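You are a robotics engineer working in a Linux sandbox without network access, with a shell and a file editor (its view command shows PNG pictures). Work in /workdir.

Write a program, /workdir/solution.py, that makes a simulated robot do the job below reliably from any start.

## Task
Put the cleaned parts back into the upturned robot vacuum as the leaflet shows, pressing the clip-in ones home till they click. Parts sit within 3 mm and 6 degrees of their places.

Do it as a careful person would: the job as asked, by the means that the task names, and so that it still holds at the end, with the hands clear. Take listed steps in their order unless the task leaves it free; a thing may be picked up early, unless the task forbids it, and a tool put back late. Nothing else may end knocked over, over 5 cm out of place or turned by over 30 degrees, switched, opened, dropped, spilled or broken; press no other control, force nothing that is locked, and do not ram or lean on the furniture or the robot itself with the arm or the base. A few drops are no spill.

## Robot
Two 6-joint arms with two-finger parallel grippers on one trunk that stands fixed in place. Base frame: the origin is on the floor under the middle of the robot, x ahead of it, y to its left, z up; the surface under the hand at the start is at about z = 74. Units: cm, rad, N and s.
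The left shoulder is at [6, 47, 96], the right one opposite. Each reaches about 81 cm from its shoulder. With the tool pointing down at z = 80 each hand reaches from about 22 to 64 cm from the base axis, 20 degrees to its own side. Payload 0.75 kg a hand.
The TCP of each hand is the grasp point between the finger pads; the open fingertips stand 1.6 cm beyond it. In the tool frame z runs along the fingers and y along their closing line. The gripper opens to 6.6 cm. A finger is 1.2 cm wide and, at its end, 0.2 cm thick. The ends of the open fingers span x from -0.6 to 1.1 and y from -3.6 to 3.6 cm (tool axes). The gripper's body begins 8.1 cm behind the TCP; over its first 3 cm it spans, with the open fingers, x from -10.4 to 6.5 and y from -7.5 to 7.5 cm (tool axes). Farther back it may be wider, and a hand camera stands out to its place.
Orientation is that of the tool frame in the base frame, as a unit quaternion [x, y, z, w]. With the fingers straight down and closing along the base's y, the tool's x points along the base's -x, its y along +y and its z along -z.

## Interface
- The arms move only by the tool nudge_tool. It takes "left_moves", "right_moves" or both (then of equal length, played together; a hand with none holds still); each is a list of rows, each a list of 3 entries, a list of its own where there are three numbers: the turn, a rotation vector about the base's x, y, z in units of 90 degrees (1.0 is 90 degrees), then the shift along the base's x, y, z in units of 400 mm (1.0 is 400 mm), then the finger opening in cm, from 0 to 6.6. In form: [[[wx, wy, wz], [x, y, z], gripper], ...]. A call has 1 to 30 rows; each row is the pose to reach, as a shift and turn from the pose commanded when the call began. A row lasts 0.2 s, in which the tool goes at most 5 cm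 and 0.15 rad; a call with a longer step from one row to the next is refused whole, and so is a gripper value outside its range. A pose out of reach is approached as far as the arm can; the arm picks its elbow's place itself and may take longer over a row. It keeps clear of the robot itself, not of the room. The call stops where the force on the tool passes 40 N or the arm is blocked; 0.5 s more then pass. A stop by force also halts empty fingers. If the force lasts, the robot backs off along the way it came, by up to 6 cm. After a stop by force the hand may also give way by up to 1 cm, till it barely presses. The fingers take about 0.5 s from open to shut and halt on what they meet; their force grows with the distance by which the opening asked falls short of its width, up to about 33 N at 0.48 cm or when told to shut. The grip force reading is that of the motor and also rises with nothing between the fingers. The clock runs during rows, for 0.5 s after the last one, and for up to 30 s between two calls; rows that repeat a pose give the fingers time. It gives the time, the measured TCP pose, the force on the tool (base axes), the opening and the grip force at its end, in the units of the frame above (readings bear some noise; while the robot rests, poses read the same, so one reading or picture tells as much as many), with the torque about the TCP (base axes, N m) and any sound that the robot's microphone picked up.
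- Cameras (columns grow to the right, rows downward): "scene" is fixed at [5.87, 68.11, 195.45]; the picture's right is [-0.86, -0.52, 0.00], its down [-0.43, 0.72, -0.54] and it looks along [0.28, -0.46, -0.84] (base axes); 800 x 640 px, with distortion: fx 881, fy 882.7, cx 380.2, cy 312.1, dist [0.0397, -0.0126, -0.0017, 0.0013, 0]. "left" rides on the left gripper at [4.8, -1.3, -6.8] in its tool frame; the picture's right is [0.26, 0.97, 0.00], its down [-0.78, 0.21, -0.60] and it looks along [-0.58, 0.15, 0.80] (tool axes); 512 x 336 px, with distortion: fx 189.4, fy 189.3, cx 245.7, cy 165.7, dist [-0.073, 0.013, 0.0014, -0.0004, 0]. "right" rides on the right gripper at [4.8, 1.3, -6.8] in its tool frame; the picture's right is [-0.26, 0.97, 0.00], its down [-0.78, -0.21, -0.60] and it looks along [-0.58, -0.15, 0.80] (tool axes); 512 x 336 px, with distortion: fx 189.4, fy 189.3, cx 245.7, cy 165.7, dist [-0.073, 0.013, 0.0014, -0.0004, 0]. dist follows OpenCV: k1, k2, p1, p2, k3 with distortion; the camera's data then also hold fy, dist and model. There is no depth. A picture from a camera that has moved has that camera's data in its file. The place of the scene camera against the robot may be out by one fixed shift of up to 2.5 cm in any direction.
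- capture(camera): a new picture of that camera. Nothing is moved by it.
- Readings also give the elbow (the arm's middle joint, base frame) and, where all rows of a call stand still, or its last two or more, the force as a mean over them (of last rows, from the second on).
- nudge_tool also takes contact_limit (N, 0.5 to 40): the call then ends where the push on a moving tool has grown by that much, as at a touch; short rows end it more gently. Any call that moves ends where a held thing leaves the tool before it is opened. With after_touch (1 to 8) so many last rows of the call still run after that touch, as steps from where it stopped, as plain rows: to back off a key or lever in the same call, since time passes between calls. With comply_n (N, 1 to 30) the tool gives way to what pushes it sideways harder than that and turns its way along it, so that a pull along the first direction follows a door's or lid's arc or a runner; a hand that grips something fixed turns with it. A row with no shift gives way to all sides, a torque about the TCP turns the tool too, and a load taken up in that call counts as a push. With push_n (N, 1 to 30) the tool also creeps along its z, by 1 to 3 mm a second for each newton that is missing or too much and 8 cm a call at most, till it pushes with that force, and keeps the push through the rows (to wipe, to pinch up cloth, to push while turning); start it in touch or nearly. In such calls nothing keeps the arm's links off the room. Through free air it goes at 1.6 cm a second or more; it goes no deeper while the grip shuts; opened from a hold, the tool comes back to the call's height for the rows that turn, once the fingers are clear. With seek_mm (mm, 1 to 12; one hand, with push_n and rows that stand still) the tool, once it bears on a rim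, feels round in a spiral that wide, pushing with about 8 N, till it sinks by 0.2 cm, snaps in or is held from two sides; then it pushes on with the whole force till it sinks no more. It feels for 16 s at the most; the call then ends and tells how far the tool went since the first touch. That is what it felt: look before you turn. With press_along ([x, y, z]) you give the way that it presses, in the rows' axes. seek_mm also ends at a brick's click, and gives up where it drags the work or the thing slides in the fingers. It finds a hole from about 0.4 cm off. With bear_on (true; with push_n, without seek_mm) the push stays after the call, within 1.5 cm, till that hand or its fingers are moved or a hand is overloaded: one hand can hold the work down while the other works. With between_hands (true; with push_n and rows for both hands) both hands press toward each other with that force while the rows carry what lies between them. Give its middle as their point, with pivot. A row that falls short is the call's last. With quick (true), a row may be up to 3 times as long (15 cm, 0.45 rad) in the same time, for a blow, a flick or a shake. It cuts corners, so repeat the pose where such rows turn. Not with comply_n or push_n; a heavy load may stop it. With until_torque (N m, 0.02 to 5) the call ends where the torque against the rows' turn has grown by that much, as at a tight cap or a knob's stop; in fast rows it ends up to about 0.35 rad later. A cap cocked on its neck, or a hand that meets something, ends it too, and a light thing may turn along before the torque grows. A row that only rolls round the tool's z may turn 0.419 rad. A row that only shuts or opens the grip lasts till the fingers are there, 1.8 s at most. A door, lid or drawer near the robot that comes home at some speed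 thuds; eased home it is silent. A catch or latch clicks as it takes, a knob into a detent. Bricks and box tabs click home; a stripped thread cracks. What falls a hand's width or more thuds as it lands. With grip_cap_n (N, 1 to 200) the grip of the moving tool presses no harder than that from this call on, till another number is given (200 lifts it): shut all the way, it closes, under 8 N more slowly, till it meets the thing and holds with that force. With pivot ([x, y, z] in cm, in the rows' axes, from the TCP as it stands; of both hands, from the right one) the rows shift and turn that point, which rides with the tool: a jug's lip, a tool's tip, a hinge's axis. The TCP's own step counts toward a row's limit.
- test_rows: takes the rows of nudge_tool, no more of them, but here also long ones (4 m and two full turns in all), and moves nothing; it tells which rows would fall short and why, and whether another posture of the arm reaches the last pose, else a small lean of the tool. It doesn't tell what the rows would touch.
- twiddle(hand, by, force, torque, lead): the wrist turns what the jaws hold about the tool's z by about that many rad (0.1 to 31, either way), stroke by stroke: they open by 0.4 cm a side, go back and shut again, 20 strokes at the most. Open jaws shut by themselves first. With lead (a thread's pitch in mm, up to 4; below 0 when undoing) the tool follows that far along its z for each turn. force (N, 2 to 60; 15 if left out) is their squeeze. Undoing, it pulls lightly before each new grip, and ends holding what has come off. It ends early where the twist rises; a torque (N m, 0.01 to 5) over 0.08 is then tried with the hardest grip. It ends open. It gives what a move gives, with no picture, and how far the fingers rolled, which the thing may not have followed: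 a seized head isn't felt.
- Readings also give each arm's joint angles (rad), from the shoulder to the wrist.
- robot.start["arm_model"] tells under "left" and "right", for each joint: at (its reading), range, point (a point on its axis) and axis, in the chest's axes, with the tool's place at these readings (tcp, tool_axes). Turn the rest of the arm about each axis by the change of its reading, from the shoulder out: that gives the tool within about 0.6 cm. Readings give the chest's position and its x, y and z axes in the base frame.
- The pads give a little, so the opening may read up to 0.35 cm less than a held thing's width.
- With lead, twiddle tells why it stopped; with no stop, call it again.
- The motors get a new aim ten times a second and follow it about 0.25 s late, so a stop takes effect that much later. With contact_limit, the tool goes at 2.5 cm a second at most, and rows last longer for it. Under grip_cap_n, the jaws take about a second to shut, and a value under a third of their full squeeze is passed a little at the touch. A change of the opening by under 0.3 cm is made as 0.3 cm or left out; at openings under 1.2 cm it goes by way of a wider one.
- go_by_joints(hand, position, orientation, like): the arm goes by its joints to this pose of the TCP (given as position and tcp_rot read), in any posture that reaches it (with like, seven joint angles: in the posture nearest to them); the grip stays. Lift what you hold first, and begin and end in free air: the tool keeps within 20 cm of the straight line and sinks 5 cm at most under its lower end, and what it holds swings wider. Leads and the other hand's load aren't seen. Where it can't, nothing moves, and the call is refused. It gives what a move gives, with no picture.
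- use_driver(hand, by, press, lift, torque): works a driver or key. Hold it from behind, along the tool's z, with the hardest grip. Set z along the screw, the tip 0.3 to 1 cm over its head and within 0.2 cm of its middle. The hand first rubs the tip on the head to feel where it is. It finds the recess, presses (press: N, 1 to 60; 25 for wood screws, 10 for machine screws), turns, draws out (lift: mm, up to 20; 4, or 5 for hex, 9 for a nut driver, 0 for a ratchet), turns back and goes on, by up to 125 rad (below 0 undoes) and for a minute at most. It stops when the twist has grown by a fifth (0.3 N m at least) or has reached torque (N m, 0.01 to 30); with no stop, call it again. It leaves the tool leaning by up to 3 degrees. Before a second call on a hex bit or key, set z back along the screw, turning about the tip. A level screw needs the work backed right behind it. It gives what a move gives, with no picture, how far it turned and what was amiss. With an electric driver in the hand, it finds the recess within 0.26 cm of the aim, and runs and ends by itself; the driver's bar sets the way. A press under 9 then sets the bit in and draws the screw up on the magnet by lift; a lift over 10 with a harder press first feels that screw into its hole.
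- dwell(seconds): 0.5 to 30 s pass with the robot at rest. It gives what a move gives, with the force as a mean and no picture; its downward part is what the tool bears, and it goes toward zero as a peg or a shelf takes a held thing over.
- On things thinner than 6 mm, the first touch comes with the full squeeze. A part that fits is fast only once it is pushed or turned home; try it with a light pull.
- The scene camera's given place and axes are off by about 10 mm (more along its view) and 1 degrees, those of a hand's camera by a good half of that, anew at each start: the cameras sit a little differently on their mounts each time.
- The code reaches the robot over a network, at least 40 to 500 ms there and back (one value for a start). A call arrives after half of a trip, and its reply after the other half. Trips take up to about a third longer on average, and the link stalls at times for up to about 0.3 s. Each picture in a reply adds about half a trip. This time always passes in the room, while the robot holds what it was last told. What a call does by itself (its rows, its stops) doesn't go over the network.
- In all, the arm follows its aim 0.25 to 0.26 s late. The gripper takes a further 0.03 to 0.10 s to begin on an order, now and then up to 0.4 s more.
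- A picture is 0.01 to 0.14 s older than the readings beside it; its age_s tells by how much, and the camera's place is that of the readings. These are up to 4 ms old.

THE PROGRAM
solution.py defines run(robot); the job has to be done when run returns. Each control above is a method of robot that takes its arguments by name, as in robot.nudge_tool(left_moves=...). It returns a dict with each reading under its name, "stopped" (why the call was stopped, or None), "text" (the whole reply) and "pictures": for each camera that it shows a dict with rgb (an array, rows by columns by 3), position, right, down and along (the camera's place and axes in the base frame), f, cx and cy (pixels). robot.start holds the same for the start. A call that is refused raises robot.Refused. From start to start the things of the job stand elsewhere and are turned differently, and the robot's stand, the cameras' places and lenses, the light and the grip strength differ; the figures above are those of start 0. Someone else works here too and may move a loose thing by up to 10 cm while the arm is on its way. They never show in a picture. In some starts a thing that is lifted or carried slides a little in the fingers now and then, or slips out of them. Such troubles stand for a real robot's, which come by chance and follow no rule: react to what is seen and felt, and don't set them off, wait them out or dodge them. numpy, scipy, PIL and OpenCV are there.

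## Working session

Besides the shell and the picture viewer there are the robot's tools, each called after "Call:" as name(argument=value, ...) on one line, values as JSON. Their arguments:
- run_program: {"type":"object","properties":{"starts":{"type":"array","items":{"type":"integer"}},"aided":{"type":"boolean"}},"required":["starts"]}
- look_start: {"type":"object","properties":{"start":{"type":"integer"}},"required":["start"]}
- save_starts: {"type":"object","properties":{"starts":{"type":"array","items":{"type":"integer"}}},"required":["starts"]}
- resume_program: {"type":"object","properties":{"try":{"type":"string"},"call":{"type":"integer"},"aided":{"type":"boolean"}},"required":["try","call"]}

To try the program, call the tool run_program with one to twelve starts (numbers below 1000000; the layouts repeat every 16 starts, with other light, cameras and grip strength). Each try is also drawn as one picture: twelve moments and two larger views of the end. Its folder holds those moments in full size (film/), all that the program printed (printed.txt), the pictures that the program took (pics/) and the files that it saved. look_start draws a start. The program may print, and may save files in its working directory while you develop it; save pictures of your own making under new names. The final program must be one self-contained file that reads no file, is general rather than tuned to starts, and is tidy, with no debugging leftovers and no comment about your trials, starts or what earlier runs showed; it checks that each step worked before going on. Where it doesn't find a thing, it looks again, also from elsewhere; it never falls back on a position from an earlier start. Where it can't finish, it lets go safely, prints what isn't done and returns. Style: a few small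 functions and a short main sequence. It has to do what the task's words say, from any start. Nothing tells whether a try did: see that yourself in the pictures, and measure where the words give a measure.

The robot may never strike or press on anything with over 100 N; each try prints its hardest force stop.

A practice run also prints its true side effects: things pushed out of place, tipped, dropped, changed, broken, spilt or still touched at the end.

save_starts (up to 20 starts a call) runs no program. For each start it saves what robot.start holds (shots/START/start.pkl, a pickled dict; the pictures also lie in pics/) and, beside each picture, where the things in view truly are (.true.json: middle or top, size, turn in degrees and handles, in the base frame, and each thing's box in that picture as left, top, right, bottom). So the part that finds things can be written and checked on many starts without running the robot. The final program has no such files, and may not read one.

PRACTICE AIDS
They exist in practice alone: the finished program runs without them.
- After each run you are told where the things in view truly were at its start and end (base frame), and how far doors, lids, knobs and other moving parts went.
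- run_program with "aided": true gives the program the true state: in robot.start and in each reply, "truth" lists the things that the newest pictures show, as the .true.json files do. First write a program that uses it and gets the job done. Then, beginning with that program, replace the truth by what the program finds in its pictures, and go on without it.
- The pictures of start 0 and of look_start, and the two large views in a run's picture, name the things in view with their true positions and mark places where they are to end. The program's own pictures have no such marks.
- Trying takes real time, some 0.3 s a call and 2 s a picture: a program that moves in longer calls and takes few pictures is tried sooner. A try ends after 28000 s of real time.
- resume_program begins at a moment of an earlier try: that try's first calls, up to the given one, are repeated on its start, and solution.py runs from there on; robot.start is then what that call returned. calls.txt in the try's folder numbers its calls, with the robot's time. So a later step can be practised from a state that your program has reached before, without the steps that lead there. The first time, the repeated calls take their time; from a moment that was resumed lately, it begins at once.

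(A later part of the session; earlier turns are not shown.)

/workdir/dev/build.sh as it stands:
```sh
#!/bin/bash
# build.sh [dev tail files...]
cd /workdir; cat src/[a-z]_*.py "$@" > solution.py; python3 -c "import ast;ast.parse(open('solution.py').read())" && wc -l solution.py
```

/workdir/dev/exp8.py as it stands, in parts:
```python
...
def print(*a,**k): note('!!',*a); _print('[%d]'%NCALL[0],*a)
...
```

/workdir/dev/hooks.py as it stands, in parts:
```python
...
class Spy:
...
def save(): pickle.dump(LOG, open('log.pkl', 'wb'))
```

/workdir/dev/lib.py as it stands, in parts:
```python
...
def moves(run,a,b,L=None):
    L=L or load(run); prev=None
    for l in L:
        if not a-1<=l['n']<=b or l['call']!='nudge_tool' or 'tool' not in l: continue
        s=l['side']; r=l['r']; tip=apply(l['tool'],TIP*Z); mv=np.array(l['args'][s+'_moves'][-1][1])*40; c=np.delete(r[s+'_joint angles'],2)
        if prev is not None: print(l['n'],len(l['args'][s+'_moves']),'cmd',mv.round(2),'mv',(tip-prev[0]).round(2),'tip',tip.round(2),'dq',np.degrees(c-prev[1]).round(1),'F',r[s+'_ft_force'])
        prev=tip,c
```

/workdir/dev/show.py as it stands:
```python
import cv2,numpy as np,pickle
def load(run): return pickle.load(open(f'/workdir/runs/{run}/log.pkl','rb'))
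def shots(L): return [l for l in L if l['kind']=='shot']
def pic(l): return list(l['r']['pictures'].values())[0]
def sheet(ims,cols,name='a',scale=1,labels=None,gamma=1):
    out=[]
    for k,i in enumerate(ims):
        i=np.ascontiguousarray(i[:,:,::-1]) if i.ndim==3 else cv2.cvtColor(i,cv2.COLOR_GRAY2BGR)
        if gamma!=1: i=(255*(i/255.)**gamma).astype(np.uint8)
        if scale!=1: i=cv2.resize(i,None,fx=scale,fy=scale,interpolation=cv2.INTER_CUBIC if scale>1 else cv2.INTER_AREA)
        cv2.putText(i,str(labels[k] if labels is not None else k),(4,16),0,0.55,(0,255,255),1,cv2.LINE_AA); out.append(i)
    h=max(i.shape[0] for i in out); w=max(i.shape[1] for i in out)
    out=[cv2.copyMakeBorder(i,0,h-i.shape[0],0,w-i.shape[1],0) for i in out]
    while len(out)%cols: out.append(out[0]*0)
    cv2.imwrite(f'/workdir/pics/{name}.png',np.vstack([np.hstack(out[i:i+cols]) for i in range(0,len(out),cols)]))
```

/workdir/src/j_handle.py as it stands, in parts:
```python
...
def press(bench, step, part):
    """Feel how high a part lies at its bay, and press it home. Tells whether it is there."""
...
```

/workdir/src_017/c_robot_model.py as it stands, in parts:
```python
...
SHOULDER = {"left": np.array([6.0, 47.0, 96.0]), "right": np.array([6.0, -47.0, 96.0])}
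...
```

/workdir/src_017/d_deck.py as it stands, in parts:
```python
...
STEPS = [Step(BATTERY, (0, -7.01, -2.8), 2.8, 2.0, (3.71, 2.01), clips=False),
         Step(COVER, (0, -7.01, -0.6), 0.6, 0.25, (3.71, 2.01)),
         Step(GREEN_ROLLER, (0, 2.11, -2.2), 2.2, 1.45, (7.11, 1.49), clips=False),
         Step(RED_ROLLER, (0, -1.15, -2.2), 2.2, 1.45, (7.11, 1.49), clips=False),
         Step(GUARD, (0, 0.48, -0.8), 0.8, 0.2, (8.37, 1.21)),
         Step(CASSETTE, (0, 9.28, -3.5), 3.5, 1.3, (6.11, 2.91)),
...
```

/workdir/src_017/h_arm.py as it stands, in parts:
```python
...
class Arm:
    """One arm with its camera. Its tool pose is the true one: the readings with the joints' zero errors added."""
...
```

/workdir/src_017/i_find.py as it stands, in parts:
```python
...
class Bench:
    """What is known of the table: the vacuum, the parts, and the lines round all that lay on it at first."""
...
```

```bash
cd /workdir/dev; cat > /tmp/m.py <<'E'
from lib import *
L=load('018_start101'); moves(None,596,628,L)
for l in L:
    if 618<=l['n']<=622: print(l['n'],l['r']['text'][:700].replace('\n',' | '))
E
PYTHONPATH=.:$PYTHONPATH python3 /tmp/m.py; ls ../runs/018_start101/film ../runs/018_start101/pics | head -40; grep -n "^6[012][0-9]" ../runs/018_start101/calls.txt | cut -c1-200 | head -30
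```

```text
596 2 cmd [ 0.01 -0.09  0.34] mv [-0.04 -0.02 -0.01] tip [55.1  -8.06 82.75] dq [ 0.   0.  -0.1  0.   0.2  0. ] F [-2.8, -1.8, -0.6]
597 2 cmd [-0.52  0.27 -0.43] mv [-0.1   0.04 -0.54] tip [54.99 -8.02 82.21] dq [ 0.1  0.   1.1  0.  -1.2  0.1] F [6.6, 3.8, 0.5]
598 2 cmd [-0.01 -0.01 -0.29] mv [ 0.06 -0.02 -0.18] tip [55.05 -8.03 82.03] dq [ 0.   0.   0.4  0.  -0.7  0. ] F [6.3, 3.4, 0.7]
600 4 cmd [0. 0. 0.] mv [-0.13  0.01 -0.05] tip [54.92 -8.03 81.98] dq [0.  0.  0.1 0.  0.2 0. ] F [2.3, 2.0, -0.8]
601 4 cmd [0.37 0.14 2.71] mv [ 0.02 -0.04  1.18] tip [54.94 -8.07 83.15] dq [ 0.1 -0.3 -2.  -0.6  2.7  0.9] F [-0.8, -0.5, -3.0]
602 3 cmd [-0.02 -0.02  2.5 ] mv [0.09 0.08 2.49] tip [55.03 -7.99 85.64] dq [ 0.  -0.9 -3.  -0.7  3.7  1.5] F [1.5, 1.0, -4.5]
604 13 cmd [-0.04  1.38 -4.01] mv [ 0.49  3.39 -0.22] tip [55.52 -4.6  85.43] dq [  9.1   1.7  -3.7 -22.4  -5.2 150.6] F [1.2, 0.6, 2.0]
605 7 cmd [-0.08  0.12 -1.32] mv [-0.58  0.45 -2.37] tip [54.94 -4.14 83.06] dq [ 0.  -1.9  9.   2.1 -9.6  0.2] F [5.8, 5.1, 0.1]
606 2 cmd [0.72 0.07 0.29] mv [ 0.74 -0.08  0.9 ] tip [55.68 -4.23 83.96] dq [-0.5  0.8 -3.   0.1  2.  -0.5] F [-9.0, -6.6, -0.1]
607 2 cmd [-0.21 -0.21 -0.19] mv [ 0.02  0.01 -0.14] tip [55.7  -4.22 83.82] dq [ 0.   0.   0.2  0.1 -0.4  0. ] F [3.3, 3.2, 1.6]
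608 2 cmd [-0.06 -0.08 -0.4 ] mv [-0.13 -0.1  -0.55] tip [55.57 -4.32 83.27] dq [-0.1  0.   1.1  0.  -0.9  0. ] F [3.4, 3.7, 1.1]
609 2 cmd [ 0.03 -0.15 -0.52] mv [-0.01 -0.1  -0.46] tip [55.57 -4.42 82.81] dq [ 0.   0.   0.9  0.  -1.   0. ] F [4.6, 3.2, 0.5]
610 2 cmd [-0.03 -0.01 -0.31] mv [-0.03  0.01 -0.1 ] tip [55.54 -4.41 82.71] dq [ 0.   0.   0.3  0.  -0.3  0. ] F [2.6, 2.2, 0.9]
611 2 cmd [-0.   -0.03 -0.26] mv [ 0.11 -0.04 -0.07] tip [55.64 -4.45 82.64] dq [-0.1  0.   0.1  0.  -0.4 -0.1] F [1.7, 1.6, 1.5]
612 2 cmd [ 0.04 -0.1  -0.03] mv [-0.07 -0.09 -0.32] tip [55.57 -4.54 82.32] dq [ 0.   0.   0.6  0.  -0.3 -0.1] F [-0.3, 0.6, 1.0]
613 10 cmd [-0.4   0.46  1.35] mv [-0.46  0.41  1.16] tip [55.11 -4.14 83.48] dq [ 0.6 -1.  -0.5 -0.1  1.4  0. ] F [3.4, 4.0, 0.4]
614 2 cmd [0.58 0.14 0.35] mv [ 0.52 -0.1   0.5 ] tip [55.63 -4.23 83.98] dq [-0.4  0.7 -2.2  0.1  1.6 -0.4] F [-8.7, -7.2, 0.6]
615 2 cmd [ 0.06  0.01 -0.35] mv [ 0.08  0.05 -0.31] tip [55.7  -4.18 83.67] dq [ 0.   0.5 -0.5  0.1  0.   0. ] F [-8.1, -7.3, 0.8]
616 2 cmd [-0.34 -0.33 -0.34] mv [-0.35 -0.28 -1.26] tip [55.36 -4.46 82.41] dq [-0.1  0.   2.3  0.  -1.9 -0.1] F [7.4, 6.4, -0.6]
617 2 cmd [ 0.45  0.16 -0.09] mv [0.46 0.11 0.76] tip [55.81 -4.35 83.17] dq [-0.1  0.2 -1.8  0.1  1.  -0.2] F [-7.9, -6.1, 0.4]
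618 2 cmd [-0.61  0.15 -0.15] mv [-0.21 -0.17 -0.73] tip [55.61 -4.52 82.44] dq [ 0.   0.1  1.3 -0.1 -0.9  0. ] F [6.6, 4.0, 0.5]
619 2 cmd [-0.1   0.04 -0.72] mv [-0.05  0.08 -0.38] tip [55.56 -4.44 82.06] dq [ 0.1 -0.1  0.9  0.  -1.3  0.1] F [5.8, 4.9, 2.3]
620 2 cmd [ 0.05  0.09 -0.44] mv [0.03 0.13 0.03] tip [55.58 -4.3  82.1 ] dq [ 0.   0.   0.  -0.1 -0.3  0.1] F [2.2, 0.5, 1.6]
621 2 cmd [ 0.   -0.   -0.35] mv [0.07 0.07 0.02] tip [55.66 -4.24 82.12] dq [ 0.1  0.   0.1  0.  -0.4  0. ] F [1.4, 0.4, 2.7]
622 2 cmd [ 0.    0.   -0.35] mv [ 0.06  0.06 -0.05] tip [55.71 -4.18 82.07] dq [ 0.   0.1  0.1  0.  -0.5  0. ] F [0.0, -0.6, 4.3]
623 2 cmd [-0.   -0.   -0.35] mv [ 0.07  0.08 -0.01] tip [55.79 -4.1  82.07] dq [ 0.   0.   0.   0.  -0.3  0. ] F [-0.6, -1.1, 6.5]
624 2 cmd [ 0.  -0.   0.6] mv [ 0.01 -0.   -0.02] tip [55.8  -4.1  82.05] dq [0.  0.  0.1 0.  0.  0. ] F [1.4, 1.3, 4.5]
625 5 cmd [0.16 0.14 3.06] mv [-0.37 -0.34  0.75] tip [55.43 -4.44 82.8 ] dq [ 0.   0.  -2.2 -0.1  4.4  0.1] F [0.0, -1.2, -2.5]
627 9 cmd [-13.65  -9.51  -0.34] mv [-22.3  -43.04  16.43] tip [ 33.13 -47.48  99.23] dq [-43.8 -68.1  67.1   2.6  24.9 -92.4] F [4.9, -0.2, 0.1]
628 19 cmd [ 16.7  -26.72 -12.55] mv [ 16.82  68.87 -12.7 ] tip [49.95 21.39 86.53] dq [ 34.2  46.8 -38.   -4.2 -15.8   5.6] F [0.1, 0.2, 1.7]
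618 t: 1015.8 | left_position: [33.11, 47.63, 100.62] | left_tcp_rot: [0.012, 0.999, 0.032, -0.01] | left_ft_force: [-0.1, 0.0, -0.4] | left_torque: [0.02, -0.03, 0.02] | left_gripper_width: 0.0 | left_gripper_force: 22.7 | left_joint angles: [0.023, -0.258, 0.0, 2.03, -0.063, 1.391, 0.009] | left_elbow: [4.09, 47.02, 126.5] | right_position: [55.03, -5.14, 83.87] | right_tcp_rot: [0.391, 0.899, 0.178, 0.083] | right_ft_force: [6.6, 4.0, 0.5] | right_torque: [-0.03, 0.07, 0.05] | right_gripper_width: 0.0 | right_gripper_force: 23.2 | right_joint angles: [0.705, 0.93, 0.0, 0.873, 0.009, 0.946, 1.52] | right_elbow: [27.0, -29.1, 109.21] | right joints allow a turn about the tool's z of: [1.396, -4.538] | chest position: [0.0, -0.02,
619 t: 1016.9 | left_position: [33.11, 47.63, 100.62] | left_tcp_rot: [0.012, 0.999, 0.032, -0.01] | left_ft_force: [0.3, 0.3, 0.2] | left_torque: [-0.03, -0.01, 0.0] | left_gripper_width: 0.0 | left_gripper_force: 23.0 | left_joint angles: [0.023, -0.258, 0.0, 2.03, -0.063, 1.391, 0.009] | left_elbow: [4.09, 47.02, 126.5] | right_position: [54.97, -5.07, 83.48] | right_tcp_rot: [0.39, 0.899, 0.18, 0.085] | right_ft_force: [5.8, 4.9, 2.3] | right_torque: [-0.09, 0.05, 0.01] | right_gripper_width: 0.0 | right_gripper_force: 23.1 | right_joint angles: [0.707, 0.929, 0.0, 0.888, 0.009, 0.923, 1.522] | right_elbow: [27.0, -29.1, 109.21] | right joints allow a turn about the tool's z of: [1.396, -4.538] | chest position: [-0.01, -0.02,
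620 t: 1018.1 | left_position: [33.11, 47.63, 100.62] | left_tcp_rot: [0.012, 0.999, 0.032, -0.01] | left_ft_force: [-0.8, -0.4, -0.4] | left_torque: [-0.01, -0.02, 0.01] | left_gripper_width: 0.0 | left_gripper_force: 22.5 | left_joint angles: [0.023, -0.258, 0.0, 2.03, -0.063, 1.391, 0.009] | left_elbow: [4.09, 47.02, 126.5] | right_position: [54.99, -4.94, 83.51] | right_tcp_rot: [0.39, 0.898, 0.183, 0.086] | right_ft_force: [2.2, 0.5, 1.6] | right_torque: [-0.02, 0.09, 0.05] | right_gripper_width: 0.0 | right_gripper_force: 22.5 | right_joint angles: [0.707, 0.929, 0.0, 0.888, 0.007, 0.918, 1.524] | right_elbow: [27.0, -29.1, 109.21] | right joints allow a turn about the tool's z of: [1.396, -4.538] | chest position: [0.0, -0.
621 t: 1019.2 | left_position: [33.11, 47.63, 100.62] | left_tcp_rot: [0.012, 0.999, 0.032, -0.01] | left_ft_force: [-0.2, -0.1, 0.1] | left_torque: [-0.02, 0.0, 0.02] | left_gripper_width: 0.0 | left_gripper_force: 22.7 | left_joint angles: [0.023, -0.258, 0.0, 2.03, -0.063, 1.391, 0.009] | left_elbow: [4.09, 47.02, 126.5] | right_position: [55.06, -4.88, 83.53] | right_tcp_rot: [0.39, 0.898, 0.185, 0.087] | right_ft_force: [1.4, 0.4, 2.7] | right_torque: [-0.04, 0.1, 0.06] | right_gripper_width: 0.0 | right_gripper_force: 23.0 | right_joint angles: [0.709, 0.929, 0.0, 0.89, 0.007, 0.911, 1.524] | right_elbow: [27.0, -29.1, 109.21] | right joints allow a turn about the tool's z of: [1.396, -4.538] | chest position: [0.0, -0.02, 9
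622 t: 1020.4 | left_position: [33.11, 47.63, 100.62] | left_tcp_rot: [0.012, 0.999, 0.032, -0.01] | left_ft_force: [-0.1, -0.1, 0.7] | left_torque: [-0.01, -0.06, -0.01] | left_gripper_width: 0.0 | left_gripper_force: 22.6 | left_joint angles: [0.023, -0.258, 0.0, 2.03, -0.063, 1.391, 0.009] | left_elbow: [4.09, 47.02, 126.5] | right_position: [55.11, -4.83, 83.48] | right_tcp_rot: [0.39, 0.897, 0.187, 0.088] | right_ft_force: [0.0, -0.6, 4.3] | right_torque: [-0.03, 0.04, 0.05] | right_gripper_width: 0.0 | right_gripper_force: 23.2 | right_joint angles: [0.709, 0.93, 0.0, 0.892, 0.007, 0.902, 1.524] | right_elbow: [27.0, -29.1, 109.21] | right joints allow a turn about the tool's z of: [1.396, -4.538] | chest position: [-0.01, -
../runs/018_start101/film:
00_0s.png
01_51s.png
02_103s.png
03_165s.png
04_264s.png
05_408s.png
06_658s.png
07_816s.png
08_1010s.png
09_1244s.png
10_1530s.png
11_1827s.png

../runs/018_start101/pics:
000_left.json
000_left.png
000_right.json
000_right.png
000_scene.json
000_scene.png
002_left.json
002_left.png
004_left.json
004_left.png
007_left.json
007_left.png
011_right.json
011_right.png
013_right.json
013_right.png
015_right.json
015_right.png
021_left.json
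021_left.png
023_left.json
023_left.png
026_left.json
026_left.png
028_left.json
600:600 985.6 s nudge_tool
601:601 987.2 s nudge_tool
602:602 988.5 s nudge_tool
603:603 993.5 s nudge_tool
604:604 996.9 s nudge_tool
605:605 999.0 s nudge_tool
606:606 1000.2 s nudge_tool
607:607 1001.4 s nudge_tool
608:608 1002.5 s nudge_tool
609:609 1003.7 s nudge_tool
610:610 1004.8 s nudge_tool
611:611 1006.0 s nudge_tool
612:612 1007.2 s nudge_tool
613:613 1009.9 s nudge_tool
614:614 1011.1 s nudge_tool
615:615 1012.2 s nudge_tool
616:616 1013.4 s nudge_tool
617:617 1014.6 s nudge_tool
618:618 1015.8 s nudge_tool
619:619 1016.9 s nudge_tool
620:620 1018.1 s nudge_tool
621:621 1019.2 s nudge_tool
622:622 1020.4 s nudge_tool
623:623 1021.6 s nudge_tool
624:624 1022.7 s nudge_tool
625:625 1024.5 s nudge_tool
626:626 1029.3 s nudge_tool
627:627 1031.8 s nudge_tool
628:628 1036.4 s nudge_tool
629:629 1036.6 s capture
```

```bash
cd /workdir/dev; cat > /tmp/t_lid.py <<'E'
import pickle,glob,numpy as np
for f in sorted(glob.glob('/workdir/runs/01[5-8]_*/log.pkl')):
    L=pickle.load(open(f,'rb')); seq=[]; sn=[]
    for i,l in enumerate(L):
        if 'snap' in str(l['r'].get('heard')) and 'side' in l:
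            s=l['side']; sn.append('%d:%.0f'%(l['n'],l['r'][s+'_ft_force'][2]))
        T=l['r'].get('truth',[])
        for t in T:
            if t['name']=='cassette lid' and 81<t['centre'][2]<82.2:
                v=(t['centre'][2],t['tilt'])
                if not seq or seq[-1][1:]!=v: seq.append((l['n'],)+v)
    print(f.split('/')[-2],seq[-5:],' '.join(sn))
    del L
E
python3 /tmp/t_lid.py
```

```text
015_start0 [(802, 81.7, 3), (803, 81.7, 2), (804, 81.5, 0), (817, 81.4, 0), (822, 81.3, 0)] 199:19 391:22 519:22 822:18 884:18 994:17 1140:7 1204:26 1261:22
015_start12 [(890, 81.5, 0), (904, 81.4, 0), (905, 81.5, 0), (906, 81.4, 0), (909, 81.3, 0)] 210:17 379:23 446:22 909:16 1007:16
015_start15 [(1035, 81.8, 0), (1036, 81.7, 1), (1038, 81.5, 0), (1051, 81.4, 0), (1058, 81.3, 0)] 242:17 559:23 688:23 1058:18 1115:18 1221:20 1377:15 1437:28
015_start2 [(746, 81.5, 0), (758, 81.4, 0), (761, 81.5, 0), (762, 81.4, 0), (766, 81.3, 0)] 215:19 413:20 563:22 766:17 827:16 1006:21 1150:18 1214:22 1273:25
015_start4 [] 208:19 393:22
015_start5 [(677, 81.9, 1), (678, 81.7, 1), (680, 81.5, 0), (693, 81.4, 0), (699, 81.3, 0)] 193:18 399:24 492:24 699:16 770:14 934:12 1090:23 1146:21 1214:24
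015_start9 [(759, 81.8, 0), (760, 81.7, 0), (761, 81.5, 0), (775, 81.4, 0), (780, 81.3, 0)] 207:16 381:20 506:24 780:14 846:16 998:12 1172:15 1229:25 1346:22
016_start1 [(1316, 81.9, 1), (1317, 81.7, 2), (1318, 81.5, 0), (1319, 81.4, 0), (1325, 81.5, 0)] 220:17 385:24 455:21 1326:1
016_start3 [(850, 81.5, 1), (852, 81.5, 0), (864, 81.4, 0), (869, 81.4, 1), (871, 81.3, 0)] 219:15 519:27 607:21 871:18 1009:18 1702:22 1790:18
016_start4 [] 223:17 413:23
016_start6 [(1035, 81.5, 0), (1049, 81.4, 0), (1051, 81.5, 0), (1052, 81.4, 0), (1055, 81.3, 0)] 424:18 661:24 782:21 1055:17 1126:19 1280:27 1342:17 1399:21 1453:26
016_start7 [(1489, 81.9, 0)] 289:17 1327:21 1588:17 1708:14 1856:29 1940:22
016_start8 [] 201:16 427:26 495:21
017_start10 [(597, 81.5, 0), (609, 81.4, 0), (612, 81.5, 0), (613, 81.4, 0), (616, 81.3, 0)] 200:19 373:23 456:20 616:16 678:17 777:14 883:20 960:22 1019:25
017_start13 [(615, 81.8, 1), (616, 81.7, 1), (624, 81.5, 0), (637, 81.4, 0), (642, 81.3, 0)] 245:17 401:26 468:22 642:17 706:17 878:12 998:26 1093:25 1182:26
017_start17 [(810, 81.7, 1), (811, 81.6, 1), (813, 81.5, 0), (829, 81.4, 0), (833, 81.3, 0)] 239:18 407:21 476:21 833:19 897:17 1022:17 1148:26 1202:22 1267:24
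017_start23 [(1690, 81.5, 0), (1702, 81.4, 0), (1704, 81.5, 0), (1705, 81.4, 0), (1709, 81.3, 0)] 443:19 1512:21 1709:17 1765:16 1964:16
017_start24 [(670, 81.8, 1), (671, 81.5, 1), (673, 81.5, 0), (685, 81.4, 0), (689, 81.3, 0)] 209:18 460:27 543:20 689:14 753:19 894:14 1036:15 1110:27 1166:23
017_start4 [(770, 81.9, 1), (771, 81.6, 1), (773, 81.5, 0), (793, 81.4, 0), (798, 81.3, 0)] 202:16 392:24 537:26 798:17 880:19 1078:12 1204:18 1300:22 1366:21
018_start101 [] 196:17 373:22 468:21 620:2 698:14 847:15 997:13 1074:25 1133:22
018_start107 [] 199:17 380:25 441:22 598:16 655:15 815:17 926:14 1007:26 1066:23
018_start108 [] 204:16 374:24 451:21 662:16 750:16 898:12 1008:18 1115:23 1177:24
018_start110 [] 211:21 379:23 497:22 684:17 746:17 869:12 995:16 1060:17 1117:21
018_start111 [] 192:17 378:23 598:19 929:15 988:19 1130:15 1235:16 1295:23 1355:25
018_start114 [] 195:14 383:21 525:22 721:16 774:14 884:13 1019:15 1088:21 1147:25
```

```bash
cd /workdir/dev; cat > /tmp/m.py <<'E'
from lib import *
L=load('016_start1'); moves(None,1300,1335,L)
prev=None
for l in L:
    if l['n']>=1300:
        v=[(t['name'][-6:],t['centre'],t['yaw'],t['tilt'],t['foot_top_z']) for t in l['r'].get('truth',[]) if t['name'] in('cassette lid','dust cassette')]
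        if (v and v!=prev) or 'heard' in l['r']: print(l['n'],l['call'],l['r'].get('heard'),v); prev=v
E
PYTHONPATH=.:$PYTHONPATH python3 /tmp/m.py; awk -F'[][]' '$2>=1290 && $2<=1340' ../runs/016_start1/trace.txt | cut -c1-170
```

```text
1300 2 cmd [-0.04  0.07 -0.1 ] mv [ 0.02 -0.   -0.02] tip [ 50.53 -11.38  82.37] dq [ 0.   0.   0.   0.  -0.1  0. ] F [0.6, -1.0, 2.6]
1301 2 cmd [-0.01  0.04 -0.12] mv [ 0.01  0.02 -0.04] tip [ 50.54 -11.36  82.33] dq [ 0.   0.   0.   0.1 -0.1  0. ] F [-0.1, -0.8, 4.2]
1302 2 cmd [-0.    0.05 -0.35] mv [ 0.08  0.05 -0.02] tip [ 50.62 -11.31  82.32] dq [-0.1  0.1  0.   0.3 -0.3 -0.1] F [-5.5, -4.1, 6.6]
1303 2 cmd [-0.01 -0.11 -0.41] mv [ 0.11  0.1  -0.01] tip [ 50.73 -11.21  82.3 ] dq [ 0.   0.1  0.   0.4 -0.4 -0.3] F [-0.6, -1.6, 8.5]
1304 2 cmd [0.   0.   0.59] mv [-0.    0.01  0.  ] tip [ 50.73 -11.2   82.31] dq [ 0.   0.   0.   0.1  0.1 -0.1] F [-0.3, -0.8, 5.5]
1306 4 cmd [0.  0.  3.2] mv [-0.96 -0.47  0.82] tip [ 49.77 -11.67  83.12] dq [ 0.  -0.9 -0.8 -1.2  4.6  1.5] F [-0.5, -0.6, -3.4]
1308 8 cmd [-0.21  0.16 -0.39] mv [0.29 0.71 1.46] tip [ 50.06 -10.96  84.58] dq [ 0.6 -1.1 -0.5 -0.4 -0.5  0.6] F [1.8, 2.2, 1.7]
1309 2 cmd [ 0.07 -0.11 -0.4 ] mv [ 0.12 -0.11 -0.15] tip [ 50.18 -11.07  84.43] dq [-0.2  0.   0.3  0.2 -0.4 -0.4] F [0.4, -0.1, 1.6]
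1310 2 cmd [ 0.16 -0.02 -0.3 ] mv [ 0.1  -0.05 -0.36] tip [ 50.27 -11.12  84.07] dq [ 0.   0.4  0.   0.  -0.4 -0.2] F [0.2, 0.1, 2.4]
1311 2 cmd [-0.09 -0.22 -0.56] mv [ 0.02 -0.17 -0.4 ] tip [ 50.29 -11.29  83.67] dq [-0.1  0.1  0.7  0.  -0.8 -0.1] F [0.7, 1.0, 1.8]
1312 2 cmd [ 0.04 -0.06 -0.39] mv [ 0.03 -0.01 -0.35] tip [ 50.32 -11.3   83.32] dq [ 0.   0.3  0.2  0.2 -0.6 -0.2] F [1.4, 1.4, 1.7]
1313 2 cmd [ 0.02 -0.07 -0.4 ] mv [ 0.1  -0.09 -0.45] tip [ 50.42 -11.39  82.87] dq [-0.2  0.4  0.1  0.2 -0.5 -0.4] F [0.9, 0.8, 1.7]
1314 2 cmd [ 0.07  0.05 -0.14] mv [-0.01 -0.02 -0.17] tip [ 50.41 -11.41  82.7 ] dq [ 0.   0.1  0.1  0.  -0.1  0. ] F [0.1, 1.1, 2.2]
1315 2 cmd [ 0.05  0.04 -0.16] mv [-0.05 -0.04 -0.33] tip [ 50.36 -11.45  82.37] dq [ 0.   0.4  0.   0.  -0.1  0. ] F [-1.8, -1.3, 2.0]
1316 2 cmd [ 0.03  0.02 -0.36] mv [ 0.04  0.07 -0.13] tip [ 50.4  -11.38  82.24] dq [ 0.   0.2  0.   0.3 -0.3 -0.4] F [-2.2, -1.9, 4.2]
1317 2 cmd [ 0.06  0.11 -0.19] mv [-0.02  0.06 -0.25] tip [ 50.38 -11.32  81.99] dq [ 0.   0.3  0.   0.1 -0.3  0. ] F [-3.8, -2.0, 3.7]
1318 2 cmd [-0.25 -0.29 -0.08] mv [-0.02  0.09 -0.16] tip [ 50.37 -11.22  81.84] dq [ 0.1  0.   0.4  0.4 -0.7 -0.3] F [4.0, 4.4, 4.5]
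1319 2 cmd [ 0.03 -0.16 -0.08] mv [ 0.01 -0.01  0.  ] tip [ 50.38 -11.23  81.84] dq [ 0.   0.   0.1  0.1 -0.1 -0.1] F [3.7, 3.6, 4.7]
1320 2 cmd [ 0.    0.   -0.12] mv [ 0.   -0.01  0.  ] tip [ 50.38 -11.24  81.84] dq [-0.1 -0.2  0.2  0.1 -0.3 -0.1] F [5.4, 4.4, 6.0]
1321 2 cmd [ 0.   -0.   -0.12] mv [ 0.01  0.   -0.01] tip [ 50.39 -11.24  81.83] dq [ 0.   0.   0.1  0.1 -0.1  0. ] F [5.1, 4.1, 6.4]
1322 2 cmd [ 0.    0.   -0.12] mv [ 0. -0. -0.] tip [ 50.4  -11.24  81.83] dq [ 0.   0.   0.   0.  -0.1 -0.1] F [4.0, 4.2, 6.1]
1323 2 cmd [ 0.   -0.   -0.12] mv [0.02 0.01 0.  ] tip [ 50.41 -11.23  81.83] dq [ 0.   0.   0.1  0.1 -0.1 -0.1] F [2.4, 3.6, 7.6]
1324 2 cmd [0.  0.  0.6] mv [-0.03 -0.02  0.01] tip [ 50.38 -11.25  81.84] dq [0.  0.  0.  0.  0.1 0. ] F [3.3, 2.4, 3.9]
1326 4 cmd [0. 0. 0.] mv [-0.11 -0.43 -0.25] tip [ 50.28 -11.68  81.59] dq [-0.2  0.   0.3 -0.5  0.4  0. ] F [2.5, 1.7, 1.0]
1327 5 cmd [0.52 0.32 2.66] mv [-0.01 -0.02  0.99] tip [ 50.26 -11.7   82.58] dq [ 0.  -0.4 -1.6 -1.   2.9  1. ] F [-0.6, -0.3, -3.5]
1328 3 cmd [ 0.01 -0.03  2.5 ] mv [-0.03  0.05  2.47] tip [ 50.23 -11.65  85.05] dq [ 0.  -2.  -1.5 -0.7  3.2  1.2] F [0.3, 0.3, -3.2]
1329 18 cmd [-0.33 -1.5  -1.8 ] mv [ 0.2  -2.08 -0.03] tip [ 50.43 -13.73  85.01] dq [  3.3   9.5 -20.4 -17.   24.6 -38. ] F [0.1, 0.0, 1.9]
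1330 6 cmd [-0.34  0.26 -1.18] mv [-0.61  0.65 -1.13] tip [ 49.82 -13.09  83.88] dq [ 1.6  0.6  0.9 -2.  -1.2  1.8] F [0.6, 0.8, 1.6]
1331 2 cmd [ 0.13 -0.17 -0.4 ] mv [ 0.07 -0.23 -0.54] tip [ 49.9  -13.32  83.34] dq [-0.2  0.4  0.5  0.  -0.6 -0.2] F [-0.4, -0.2, 1.9]
1332 2 cmd [ 0.15 -0.14 -0.4 ] mv [ 0.16 -0.07 -0.27] tip [ 50.06 -13.39  83.07] dq [-0.1  0.1  0.2  0.  -0.6 -0.1] F [1.2, 0.9, 1.6]
1333 2 cmd [ 0.12 -0.2  -0.46] mv [ 0.19 -0.29 -0.57] tip [ 50.25 -13.68  82.5 ] dq [-0.4  0.5  0.3  0.  -0.6 -0.3] F [1.2, 1.1, 1.1]
1334 2 cmd [-0.03  0.05 -0.2 ] mv [ 0.05  0.01 -0.16] tip [ 50.3  -13.67  82.34] dq [ 0.   0.   0.1  0.  -0.3  0. ] F [1.4, 1.5, 2.0]
1335 2 cmd [-0.23  0.25 -0.11] mv [-0.16 -0.1  -0.26] tip [ 50.14 -13.77  82.08] dq [ 0.   0.1  0.5  0.  -0.3  0. ] F [-0.9, 0.4, 2.5]
1300 nudge_tool None [('ssette', [49.9, -13.2, 79.4], -102.0, 0, [77.4, 81.4]), ('te lid', [50.1, -13.4, 82.0], 77.0, 1, [81.4, 82.5])]
1301 nudge_tool None [('ssette', [49.9, -13.2, 79.4], -102.0, 0, [77.4, 81.4]), ('te lid', [50.1, -13.4, 81.9], 77.0, 0, [81.4, 82.5])]
1302 nudge_tool None [('ssette', [49.9, -13.2, 79.4], -102.0, 0, [77.4, 81.4]), ('te lid', [50.2, -13.4, 81.9], 77.0, 0, [81.4, 82.4])]
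1303 nudge_tool None [('ssette', [49.9, -13.2, 79.4], -102.0, 0, [77.4, 81.4]), ('te lid', [50.3, -13.3, 81.9], 77.0, 0, [81.4, 82.4])]
1304 nudge_tool None [('ssette', [49.9, -13.2, 79.4], -102.0, 0, [77.4, 81.4]), ('te lid', [50.3, -13.2, 81.9], 77.0, 0, [81.4, 82.4])]
1305 capture None [('ssette', [49.9, -13.2, 79.4], -102.0, 0, [77.4, 81.4]), ('te lid', [50.3, -13.3, 81.9], 77.0, 0, [81.4, 82.4])]
1306 nudge_tool None [('ssette', [49.9, -13.2, 79.4], -102.0, 0, [77.4, 81.4]), ('te lid', [49.3, -13.7, 82.8], 78.0, 3, [82.0, 83.6])]
1308 nudge_tool None [('ssette', [49.9, -13.2, 79.4], -102.0, 0, [77.4, 81.4]), ('te lid', [49.6, -13.0, 84.2], 78.0, 1, [83.6, 84.8])]
1309 nudge_tool None [('ssette', [49.9, -13.2, 79.4], -102.0, 0, [77.4, 81.4]), ('te lid', [49.7, -13.2, 84.0], 78.0, 1, [83.5, 84.6])]
1310 nudge_tool None [('ssette', [49.9, -13.2, 79.4], -102.0, 0, [77.4, 81.4]), ('te lid', [49.8, -13.2, 83.7], 78.0, 1, [83.1, 84.2])]
1311 nudge_tool None [('ssette', [49.9, -13.2, 79.4], -102.0, 0, [77.4, 81.4]), ('te lid', [49.8, -13.4, 83.3], 77.0, 1, [82.7, 83.9])]
1312 nudge_tool None [('ssette', [49.9, -13.2, 79.4], -102.0, 0, [77.4, 81.4]), ('te lid', [49.9, -13.4, 82.9], 77.0, 1, [82.4, 83.5])]
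1313 nudge_tool None [('ssette', [49.9, -13.2, 79.4], -102.0, 0, [77.4, 81.4]), ('te lid', [50.0, -13.5, 82.5], 77.0, 1, [81.9, 83.1])]
1314 nudge_tool None [('ssette', [49.9, -13.2, 79.4], -102.0, 0, [77.4, 81.4]), ('te lid', [50.0, -13.5, 82.3], 77.0, 1, [81.8, 82.9])]
1315 nudge_tool None [('ssette', [49.9, -13.2, 79.4], -102.0, 0, [77.4, 81.4]), ('te lid', [49.9, -13.5, 82.0], 77.0, 1, [81.4, 82.6])]
1316 nudge_tool None [('ssette', [49.9, -13.2, 79.4], -102.0, 0, [77.4, 81.4]), ('te lid', [49.9, -13.4, 81.9], 77.0, 1, [81.3, 82.4])]
1317 nudge_tool None [('ssette', [49.9, -13.2, 79.4], -102.0, 0, [77.4, 81.4]), ('te lid', [49.9, -13.4, 81.7], 77.0, 2, [80.9, 82.4])]
1318 nudge_tool None [('ssette', [49.9, -13.2, 79.4], -102.0, 0, [77.4, 81.4]), ('te lid', [49.9, -13.3, 81.5], 77.0, 0, [80.9, 82.0])]
1319 nudge_tool None [('ssette', [49.9, -13.2, 79.4], -102.0, 0, [77.4, 81.4]), ('te lid', [49.9, -13.3, 81.4], 77.0, 0, [80.9, 82.0])]
1324 nudge_tool None [('ssette', [49.9, -13.3, 79.4], -102.0, 0, [77.4, 81.4]), ('te lid', [49.9, -13.3, 81.4], 77.0, 0, [80.9, 82.0])]
1325 capture None [('ssette', [49.9, -13.3, 79.4], -102.0, 0, [77.4, 81.4]), ('te lid', [49.9, -13.3, 81.5], 77.0, 0, [80.9, 82.0])]
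1326 nudge_tool snap [('ssette', [49.9, -13.3, 79.4], -102.0, 0, [77.4, 81.4]), ('te lid', [49.9, -13.3, 81.5], 77.0, 0, [81.0, 82.0])]
1395 nudge_tool None [('ssette', [49.9, -13.2, 79.4], -103.0, 0, [77.4, 81.4]), ('te lid', [49.9, -13.3, 81.5], 77.0, 0, [81.0, 82.0])]
1408 nudge_tool None [('ssette', [49.9, -13.2, 79.4], -103.0, 0, [77.4, 81.4]), ('te lid', [49.9, -13.2, 81.5], 77.0, 0, [81.0, 82.0])]
[1291] check n0 q1.00 w5.48 held [0.02 0.02 0.3] [0.1 -1.5 -0.0]
[1291] find_deck_again n0 q0.73 a140 d [0.01 0.01 0.04] | rel [0.51 -0.82 2.56] [-1.6 -1.8 -0.1] TRUE deck xy [0.7 8.7] foot 1.7 yaw -180 tilt 3
[1301] approach n10 [-0.01 -0.03 -0.03] rot [ 0.4 -0.8 -0.6]
[1304] lower n3 above 0.57 off [0.18 0.15] rot [ 1.1 -1. -0.7] F [-0.3 -0.8 5.5]
[1305] check n0 q0.89 w5.48 held [0.02 0.02 0.3] [0.1 -1.5 -0.0]
[1305] find_deck_again n0 q0.74 a96 d [ 0.03 -0.02 -0.02] | rel [-0.31 0.21 0.89] [0.4 0.9 -0.5] TRUE deck xy [-0. 9.7] foot 0.4 yaw 179 tilt 0
[1307] check n0 q0.97 w5.48 held [0.02 0.02 0.3] [0.1 -1.5 -0.0]
[1307] find_deck_again n0 q0.74 a131 d [-0.03 -0.01 -0. ] | rel [0.45 -0.64 1.84] [-1.4 -1.0 -0.1] TRUE deck xy [0.6 8.8] foot 1.0 yaw -180 tilt 3
[1315] approach n8 [-0.01 -0.04 0.05] rot [ 0. -0.4 -0.5]
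[1324] lower n9 above 0.13 off [0.02 0.18] rot [ 0.9 -0.8 -0.6] F [3.3 2.4 3.9]
[1325] check n0 q0.64 w5.48 held [0.02 0.02 0.3] [0.1 -1.5 -0.0]
[1325] find_deck_again n0 q0.77 a96 d [ 0.02 0. -0.02] | rel [-0.17 -0.11 0.45] [0.3 0.9 -0.4] TRUE deck xy [0.1 9.3] foot -0.1 yaw 179 tilt 0
[1326] HEARD snap F [2.5 1.7 1. ]
[1336] approach n7 [0.11 0.04 0.04] rot [-0.7 0.6 0. ]
[1339] lower n3 above 1.37 off [ 0.05 -0.01] rot [-0.3 0.2 0. ] F [2.9 1.9 1.9]
[1340] press n12 HOME clicked True
```

```bash
cd /workdir; cat > dev/exp9.py <<'E'


# ======== dev: press the lid again
def run(robot):
    L=pickle.load(open('/workdir/runs/018_start101/log.pkl','rb')); s=[x['bench'] for x in L if 'bench' in x and x['n']<=630][-1]
    slack=[x['slack'] for x in L if x.get('side')=='right' and 'slack' in x and x['n']<=625][-1]; del L
    robot=Spy(robot); robot._r.start.setdefault('pictures',{})
    for side in SHOULDER:
        if side not in robot.start['pictures']: robot.start['pictures'][side]=robot.capture(camera=side)['pictures'][side]
    bench=Bench([Arm(robot,x) for x in SHOULDER]); bench.deck=bench.home=s['deck']; bench.bounds=s['bounds']
    for p,(nm,T,seated) in zip(bench.parts,s['parts']): p.place,p.seated=T,seated
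    for x,a in bench.arms.items(): a.zero,a.mount=s['arms'][x]; a.opening=0
    bench.arms['left'].parked=True; bench.arms['right'].slack=slack
    step=STEPS[8]; part=bench.parts[8]; part.seated=False
    def lid():
        r=robot.capture(camera='scene'); _print([(t['name'],t['centre'],t['tilt'],t['foot_top_z']) for t in r['truth'] if 'cassette' in t['name']])
    lid()
    for k in range(2):
        for a in bench.arms.values(): a.clicked=False
        _print(press(bench,step,part)); lid()
    save()
E
dev/build.sh dev/hooks.py dev/trace.py dev/exp9.py
```

```text
1892 solution.py
```

Call:
resume_program(try="018_start101", call=625, aided=true)

```text
start 101: the program ran to its end; ended at 1105 s after 55 calls; force stops 0; side effects: none; picture: runs/019_start101/film.png
truly, at the start (base frame, cm): robot vacuum middle [47.3, -1.1, 77.9], turned -85.0 degrees; battery pack middle [46.4, 26.2, 75.0], turned -170.0 degrees; brush roller middle [35.1, -30.5, 75.4], turned -88.0 degrees; brush roller middle [41.4, -30.4, 75.4], turned -97.0 degrees; foam filter middle [34.0, -49.7, 74.6], turned 77.0 degrees; pleated filter middle [41.9, -46.5, 74.7], turned 122.0 degrees; battery cover middle [35.8, 31.9, 74.5], turned 6.0 degrees; drive wheel unit middle [56.2, 36.0, 75.6], turned 5.0 degrees; drive wheel unit middle [30.9, 44.0, 75.6], turned 146.0 degrees; swivel caster middle [52.6, 20.2, 75.7], turned -162.0 degrees; side brush middle [59.4, 24.3, 74.8], turned 93.0 degrees; side brush middle [54.9, 46.0, 74.8], turned -175.0 degrees; roller guard middle [51.7, -30.7, 75.2], turned -93.0 degrees; dust cassette middle [67.3, -26.3, 76.0], turned -56.0 degrees; cassette lid middle [63.3, -43.6, 74.5], turned 83.0 degrees; leaflet middle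 [79.4, 27.9, 87.3], turned -89.0 degrees
truly, at the end (base frame, cm): robot vacuum middle [45.9, -3.8, 77.9], turned -93.0 degrees; brush roller middle [44.7, -3.8, 80.2], turned 87.0 degrees; brush roller middle [48.0, -4.0, 80.2], turned -93.0 degrees; battery cover middle [38.9, -3.4, 80.9], turned 86.0 degrees; drive wheel unit middle [56.2, 36.0, 75.6], turned 5.0 degrees; drive wheel unit middle [30.9, 44.0, 75.6], turned 146.0 degrees; swivel caster middle [52.6, 20.2, 75.7], turned -162.0 degrees; side brush middle [59.4, 24.3, 74.8], turned 93.0 degrees; side brush middle [54.9, 46.0, 74.8], turned -175.0 degrees; roller guard middle [46.4, -3.8, 81.5], turned -94.0 degrees; dust cassette middle [55.1, -4.4, 79.4], turned -93.0 degrees; cassette lid middle [55.2, -4.3, 81.5], turned 86.0 degrees; leaflet middle [79.4, 27.9, 87.3], turned -89.0 degrees
[('dust cassette', [55.2, -4.3, 79.4], 0, [77.4, 81.4]), ('cassette lid', [55.2, -4.3, 81.5], 0, [81.0, 82.0])]
False
[('dust cassette', [55.2, -4.4, 79.4], 0, [77.4, 81.4]), ('cassette lid', [55.2, -4.3, 81.5], 0, [81.0, 82.0])]
False
[('dust cassette', [55.1, -4.4, 79.4], 0, [77.4, 81.4]), ('cassette lid', [55.2, -4.3, 81.5], 0, [81.0, 82.0])]
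```

```bash
cd /workdir; cut -c1-160 runs/019_start101/trace.txt
```

```text
[13] approach n9 [-0.05 -0.07 -0.26] rot [ 0.3 -0.2 -0.3]
[16] lower n3 above 0.99 off [ 0.04 -0.02] rot [ 0.5 -0.5 -0.3] F [-6. -5.2 2.3]
[17] lean n1 -3.5 tip [55.59 -4.43 82.05] F [-1.3 -1.5 5.3]
[18] lean n1 -3.5 tip [55.6 -4.43 82.04] F [1.5 2.1 8.3]
[19] lean n1 -3.5 tip [55.6 -4.43 82.03] F [ 0. 1. 12.6]
[20] lean n1 -3.5 tip [55.61 -4.42 82.03] F [-3.8 -2.9 16.6]
[21] lean n1 -3.5 tip [55.61 -4.42 82.01] F [ 2.9 1.8 21. ]
[22] lean n1 -3.5 tip [55.6 -4.43 82.02] F [ 1.3 1.6 20.6]
[23] lean n1 -3.5 tip [55.6 -4.42 82.02] F [-3.8 -3. 24.1]
[24] lean n1 -3.5 tip [55.6 -4.43 82.01] F [-0.8 -0.5 26.2]
[25] lean n1 -3.5 tip [55.6 -4.43 82.01] F [-5.1 -4.7 30.6]
[26] lean n1 -3.5 tip [55.6 -4.43 82.01] F [-6.6 -5.4 34.4]
[28] lean n2 35.0 tip [55.59 -4.42 82.05] F [-5.9 -4.3 4.5]
[29] press n26 NOT HOME clicked False
[36] approach n5 [ 0. -0.04 0.14] rot [ 0.2 -0.4 -0. ]
[40] lower n4 above 0.99 off [0.12 0.02] rot [ 0.4 -0.6 -0. ] F [0.2 0.1 5.5]
[41] lean n1 -3.5 tip [55.67 -4.39 82.06] F [1.3 0.6 6.3]
[42] lean n1 -3.5 tip [55.67 -4.4 82.05] F [ 5. 4.2 10.1]
[43] lean n1 -3.5 tip [55.66 -4.41 82.05] F [-0.1 0.7 11.6]
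[44] lean n1 -3.5 tip [55.66 -4.41 82.04] F [-0.1 -1.3 13.7]
[45] lean n1 -3.5 tip [55.66 -4.42 82.04] F [ 2.2 2.2 18.4]
[46] lean n1 -3.5 tip [55.66 -4.42 82.04] F [-2. -1.6 20.4]
[47] lean n1 -3.5 tip [55.66 -4.43 82.04] F [-2.6 -2. 24.2]
[48] lean n1 -3.5 tip [55.64 -4.42 81.99] F [-1.7 -0.8 27.7]
[49] lean n1 -3.5 tip [55.64 -4.42 81.99] F [-2.9 -1.1 30.5]
[50] lean n1 -3.5 tip [55.64 -4.43 81.99] F [-5.8 -4.8 33. ]
[51] lean n1 -3.5 tip [55.64 -4.43 81.99] F [-6.4 -4.4 37.6]
[53] lean n2 38.5 tip [55.62 -4.42 82.03] F [-0.2 1.1 4.8]
[54] press n24 NOT HOME clicked False
```

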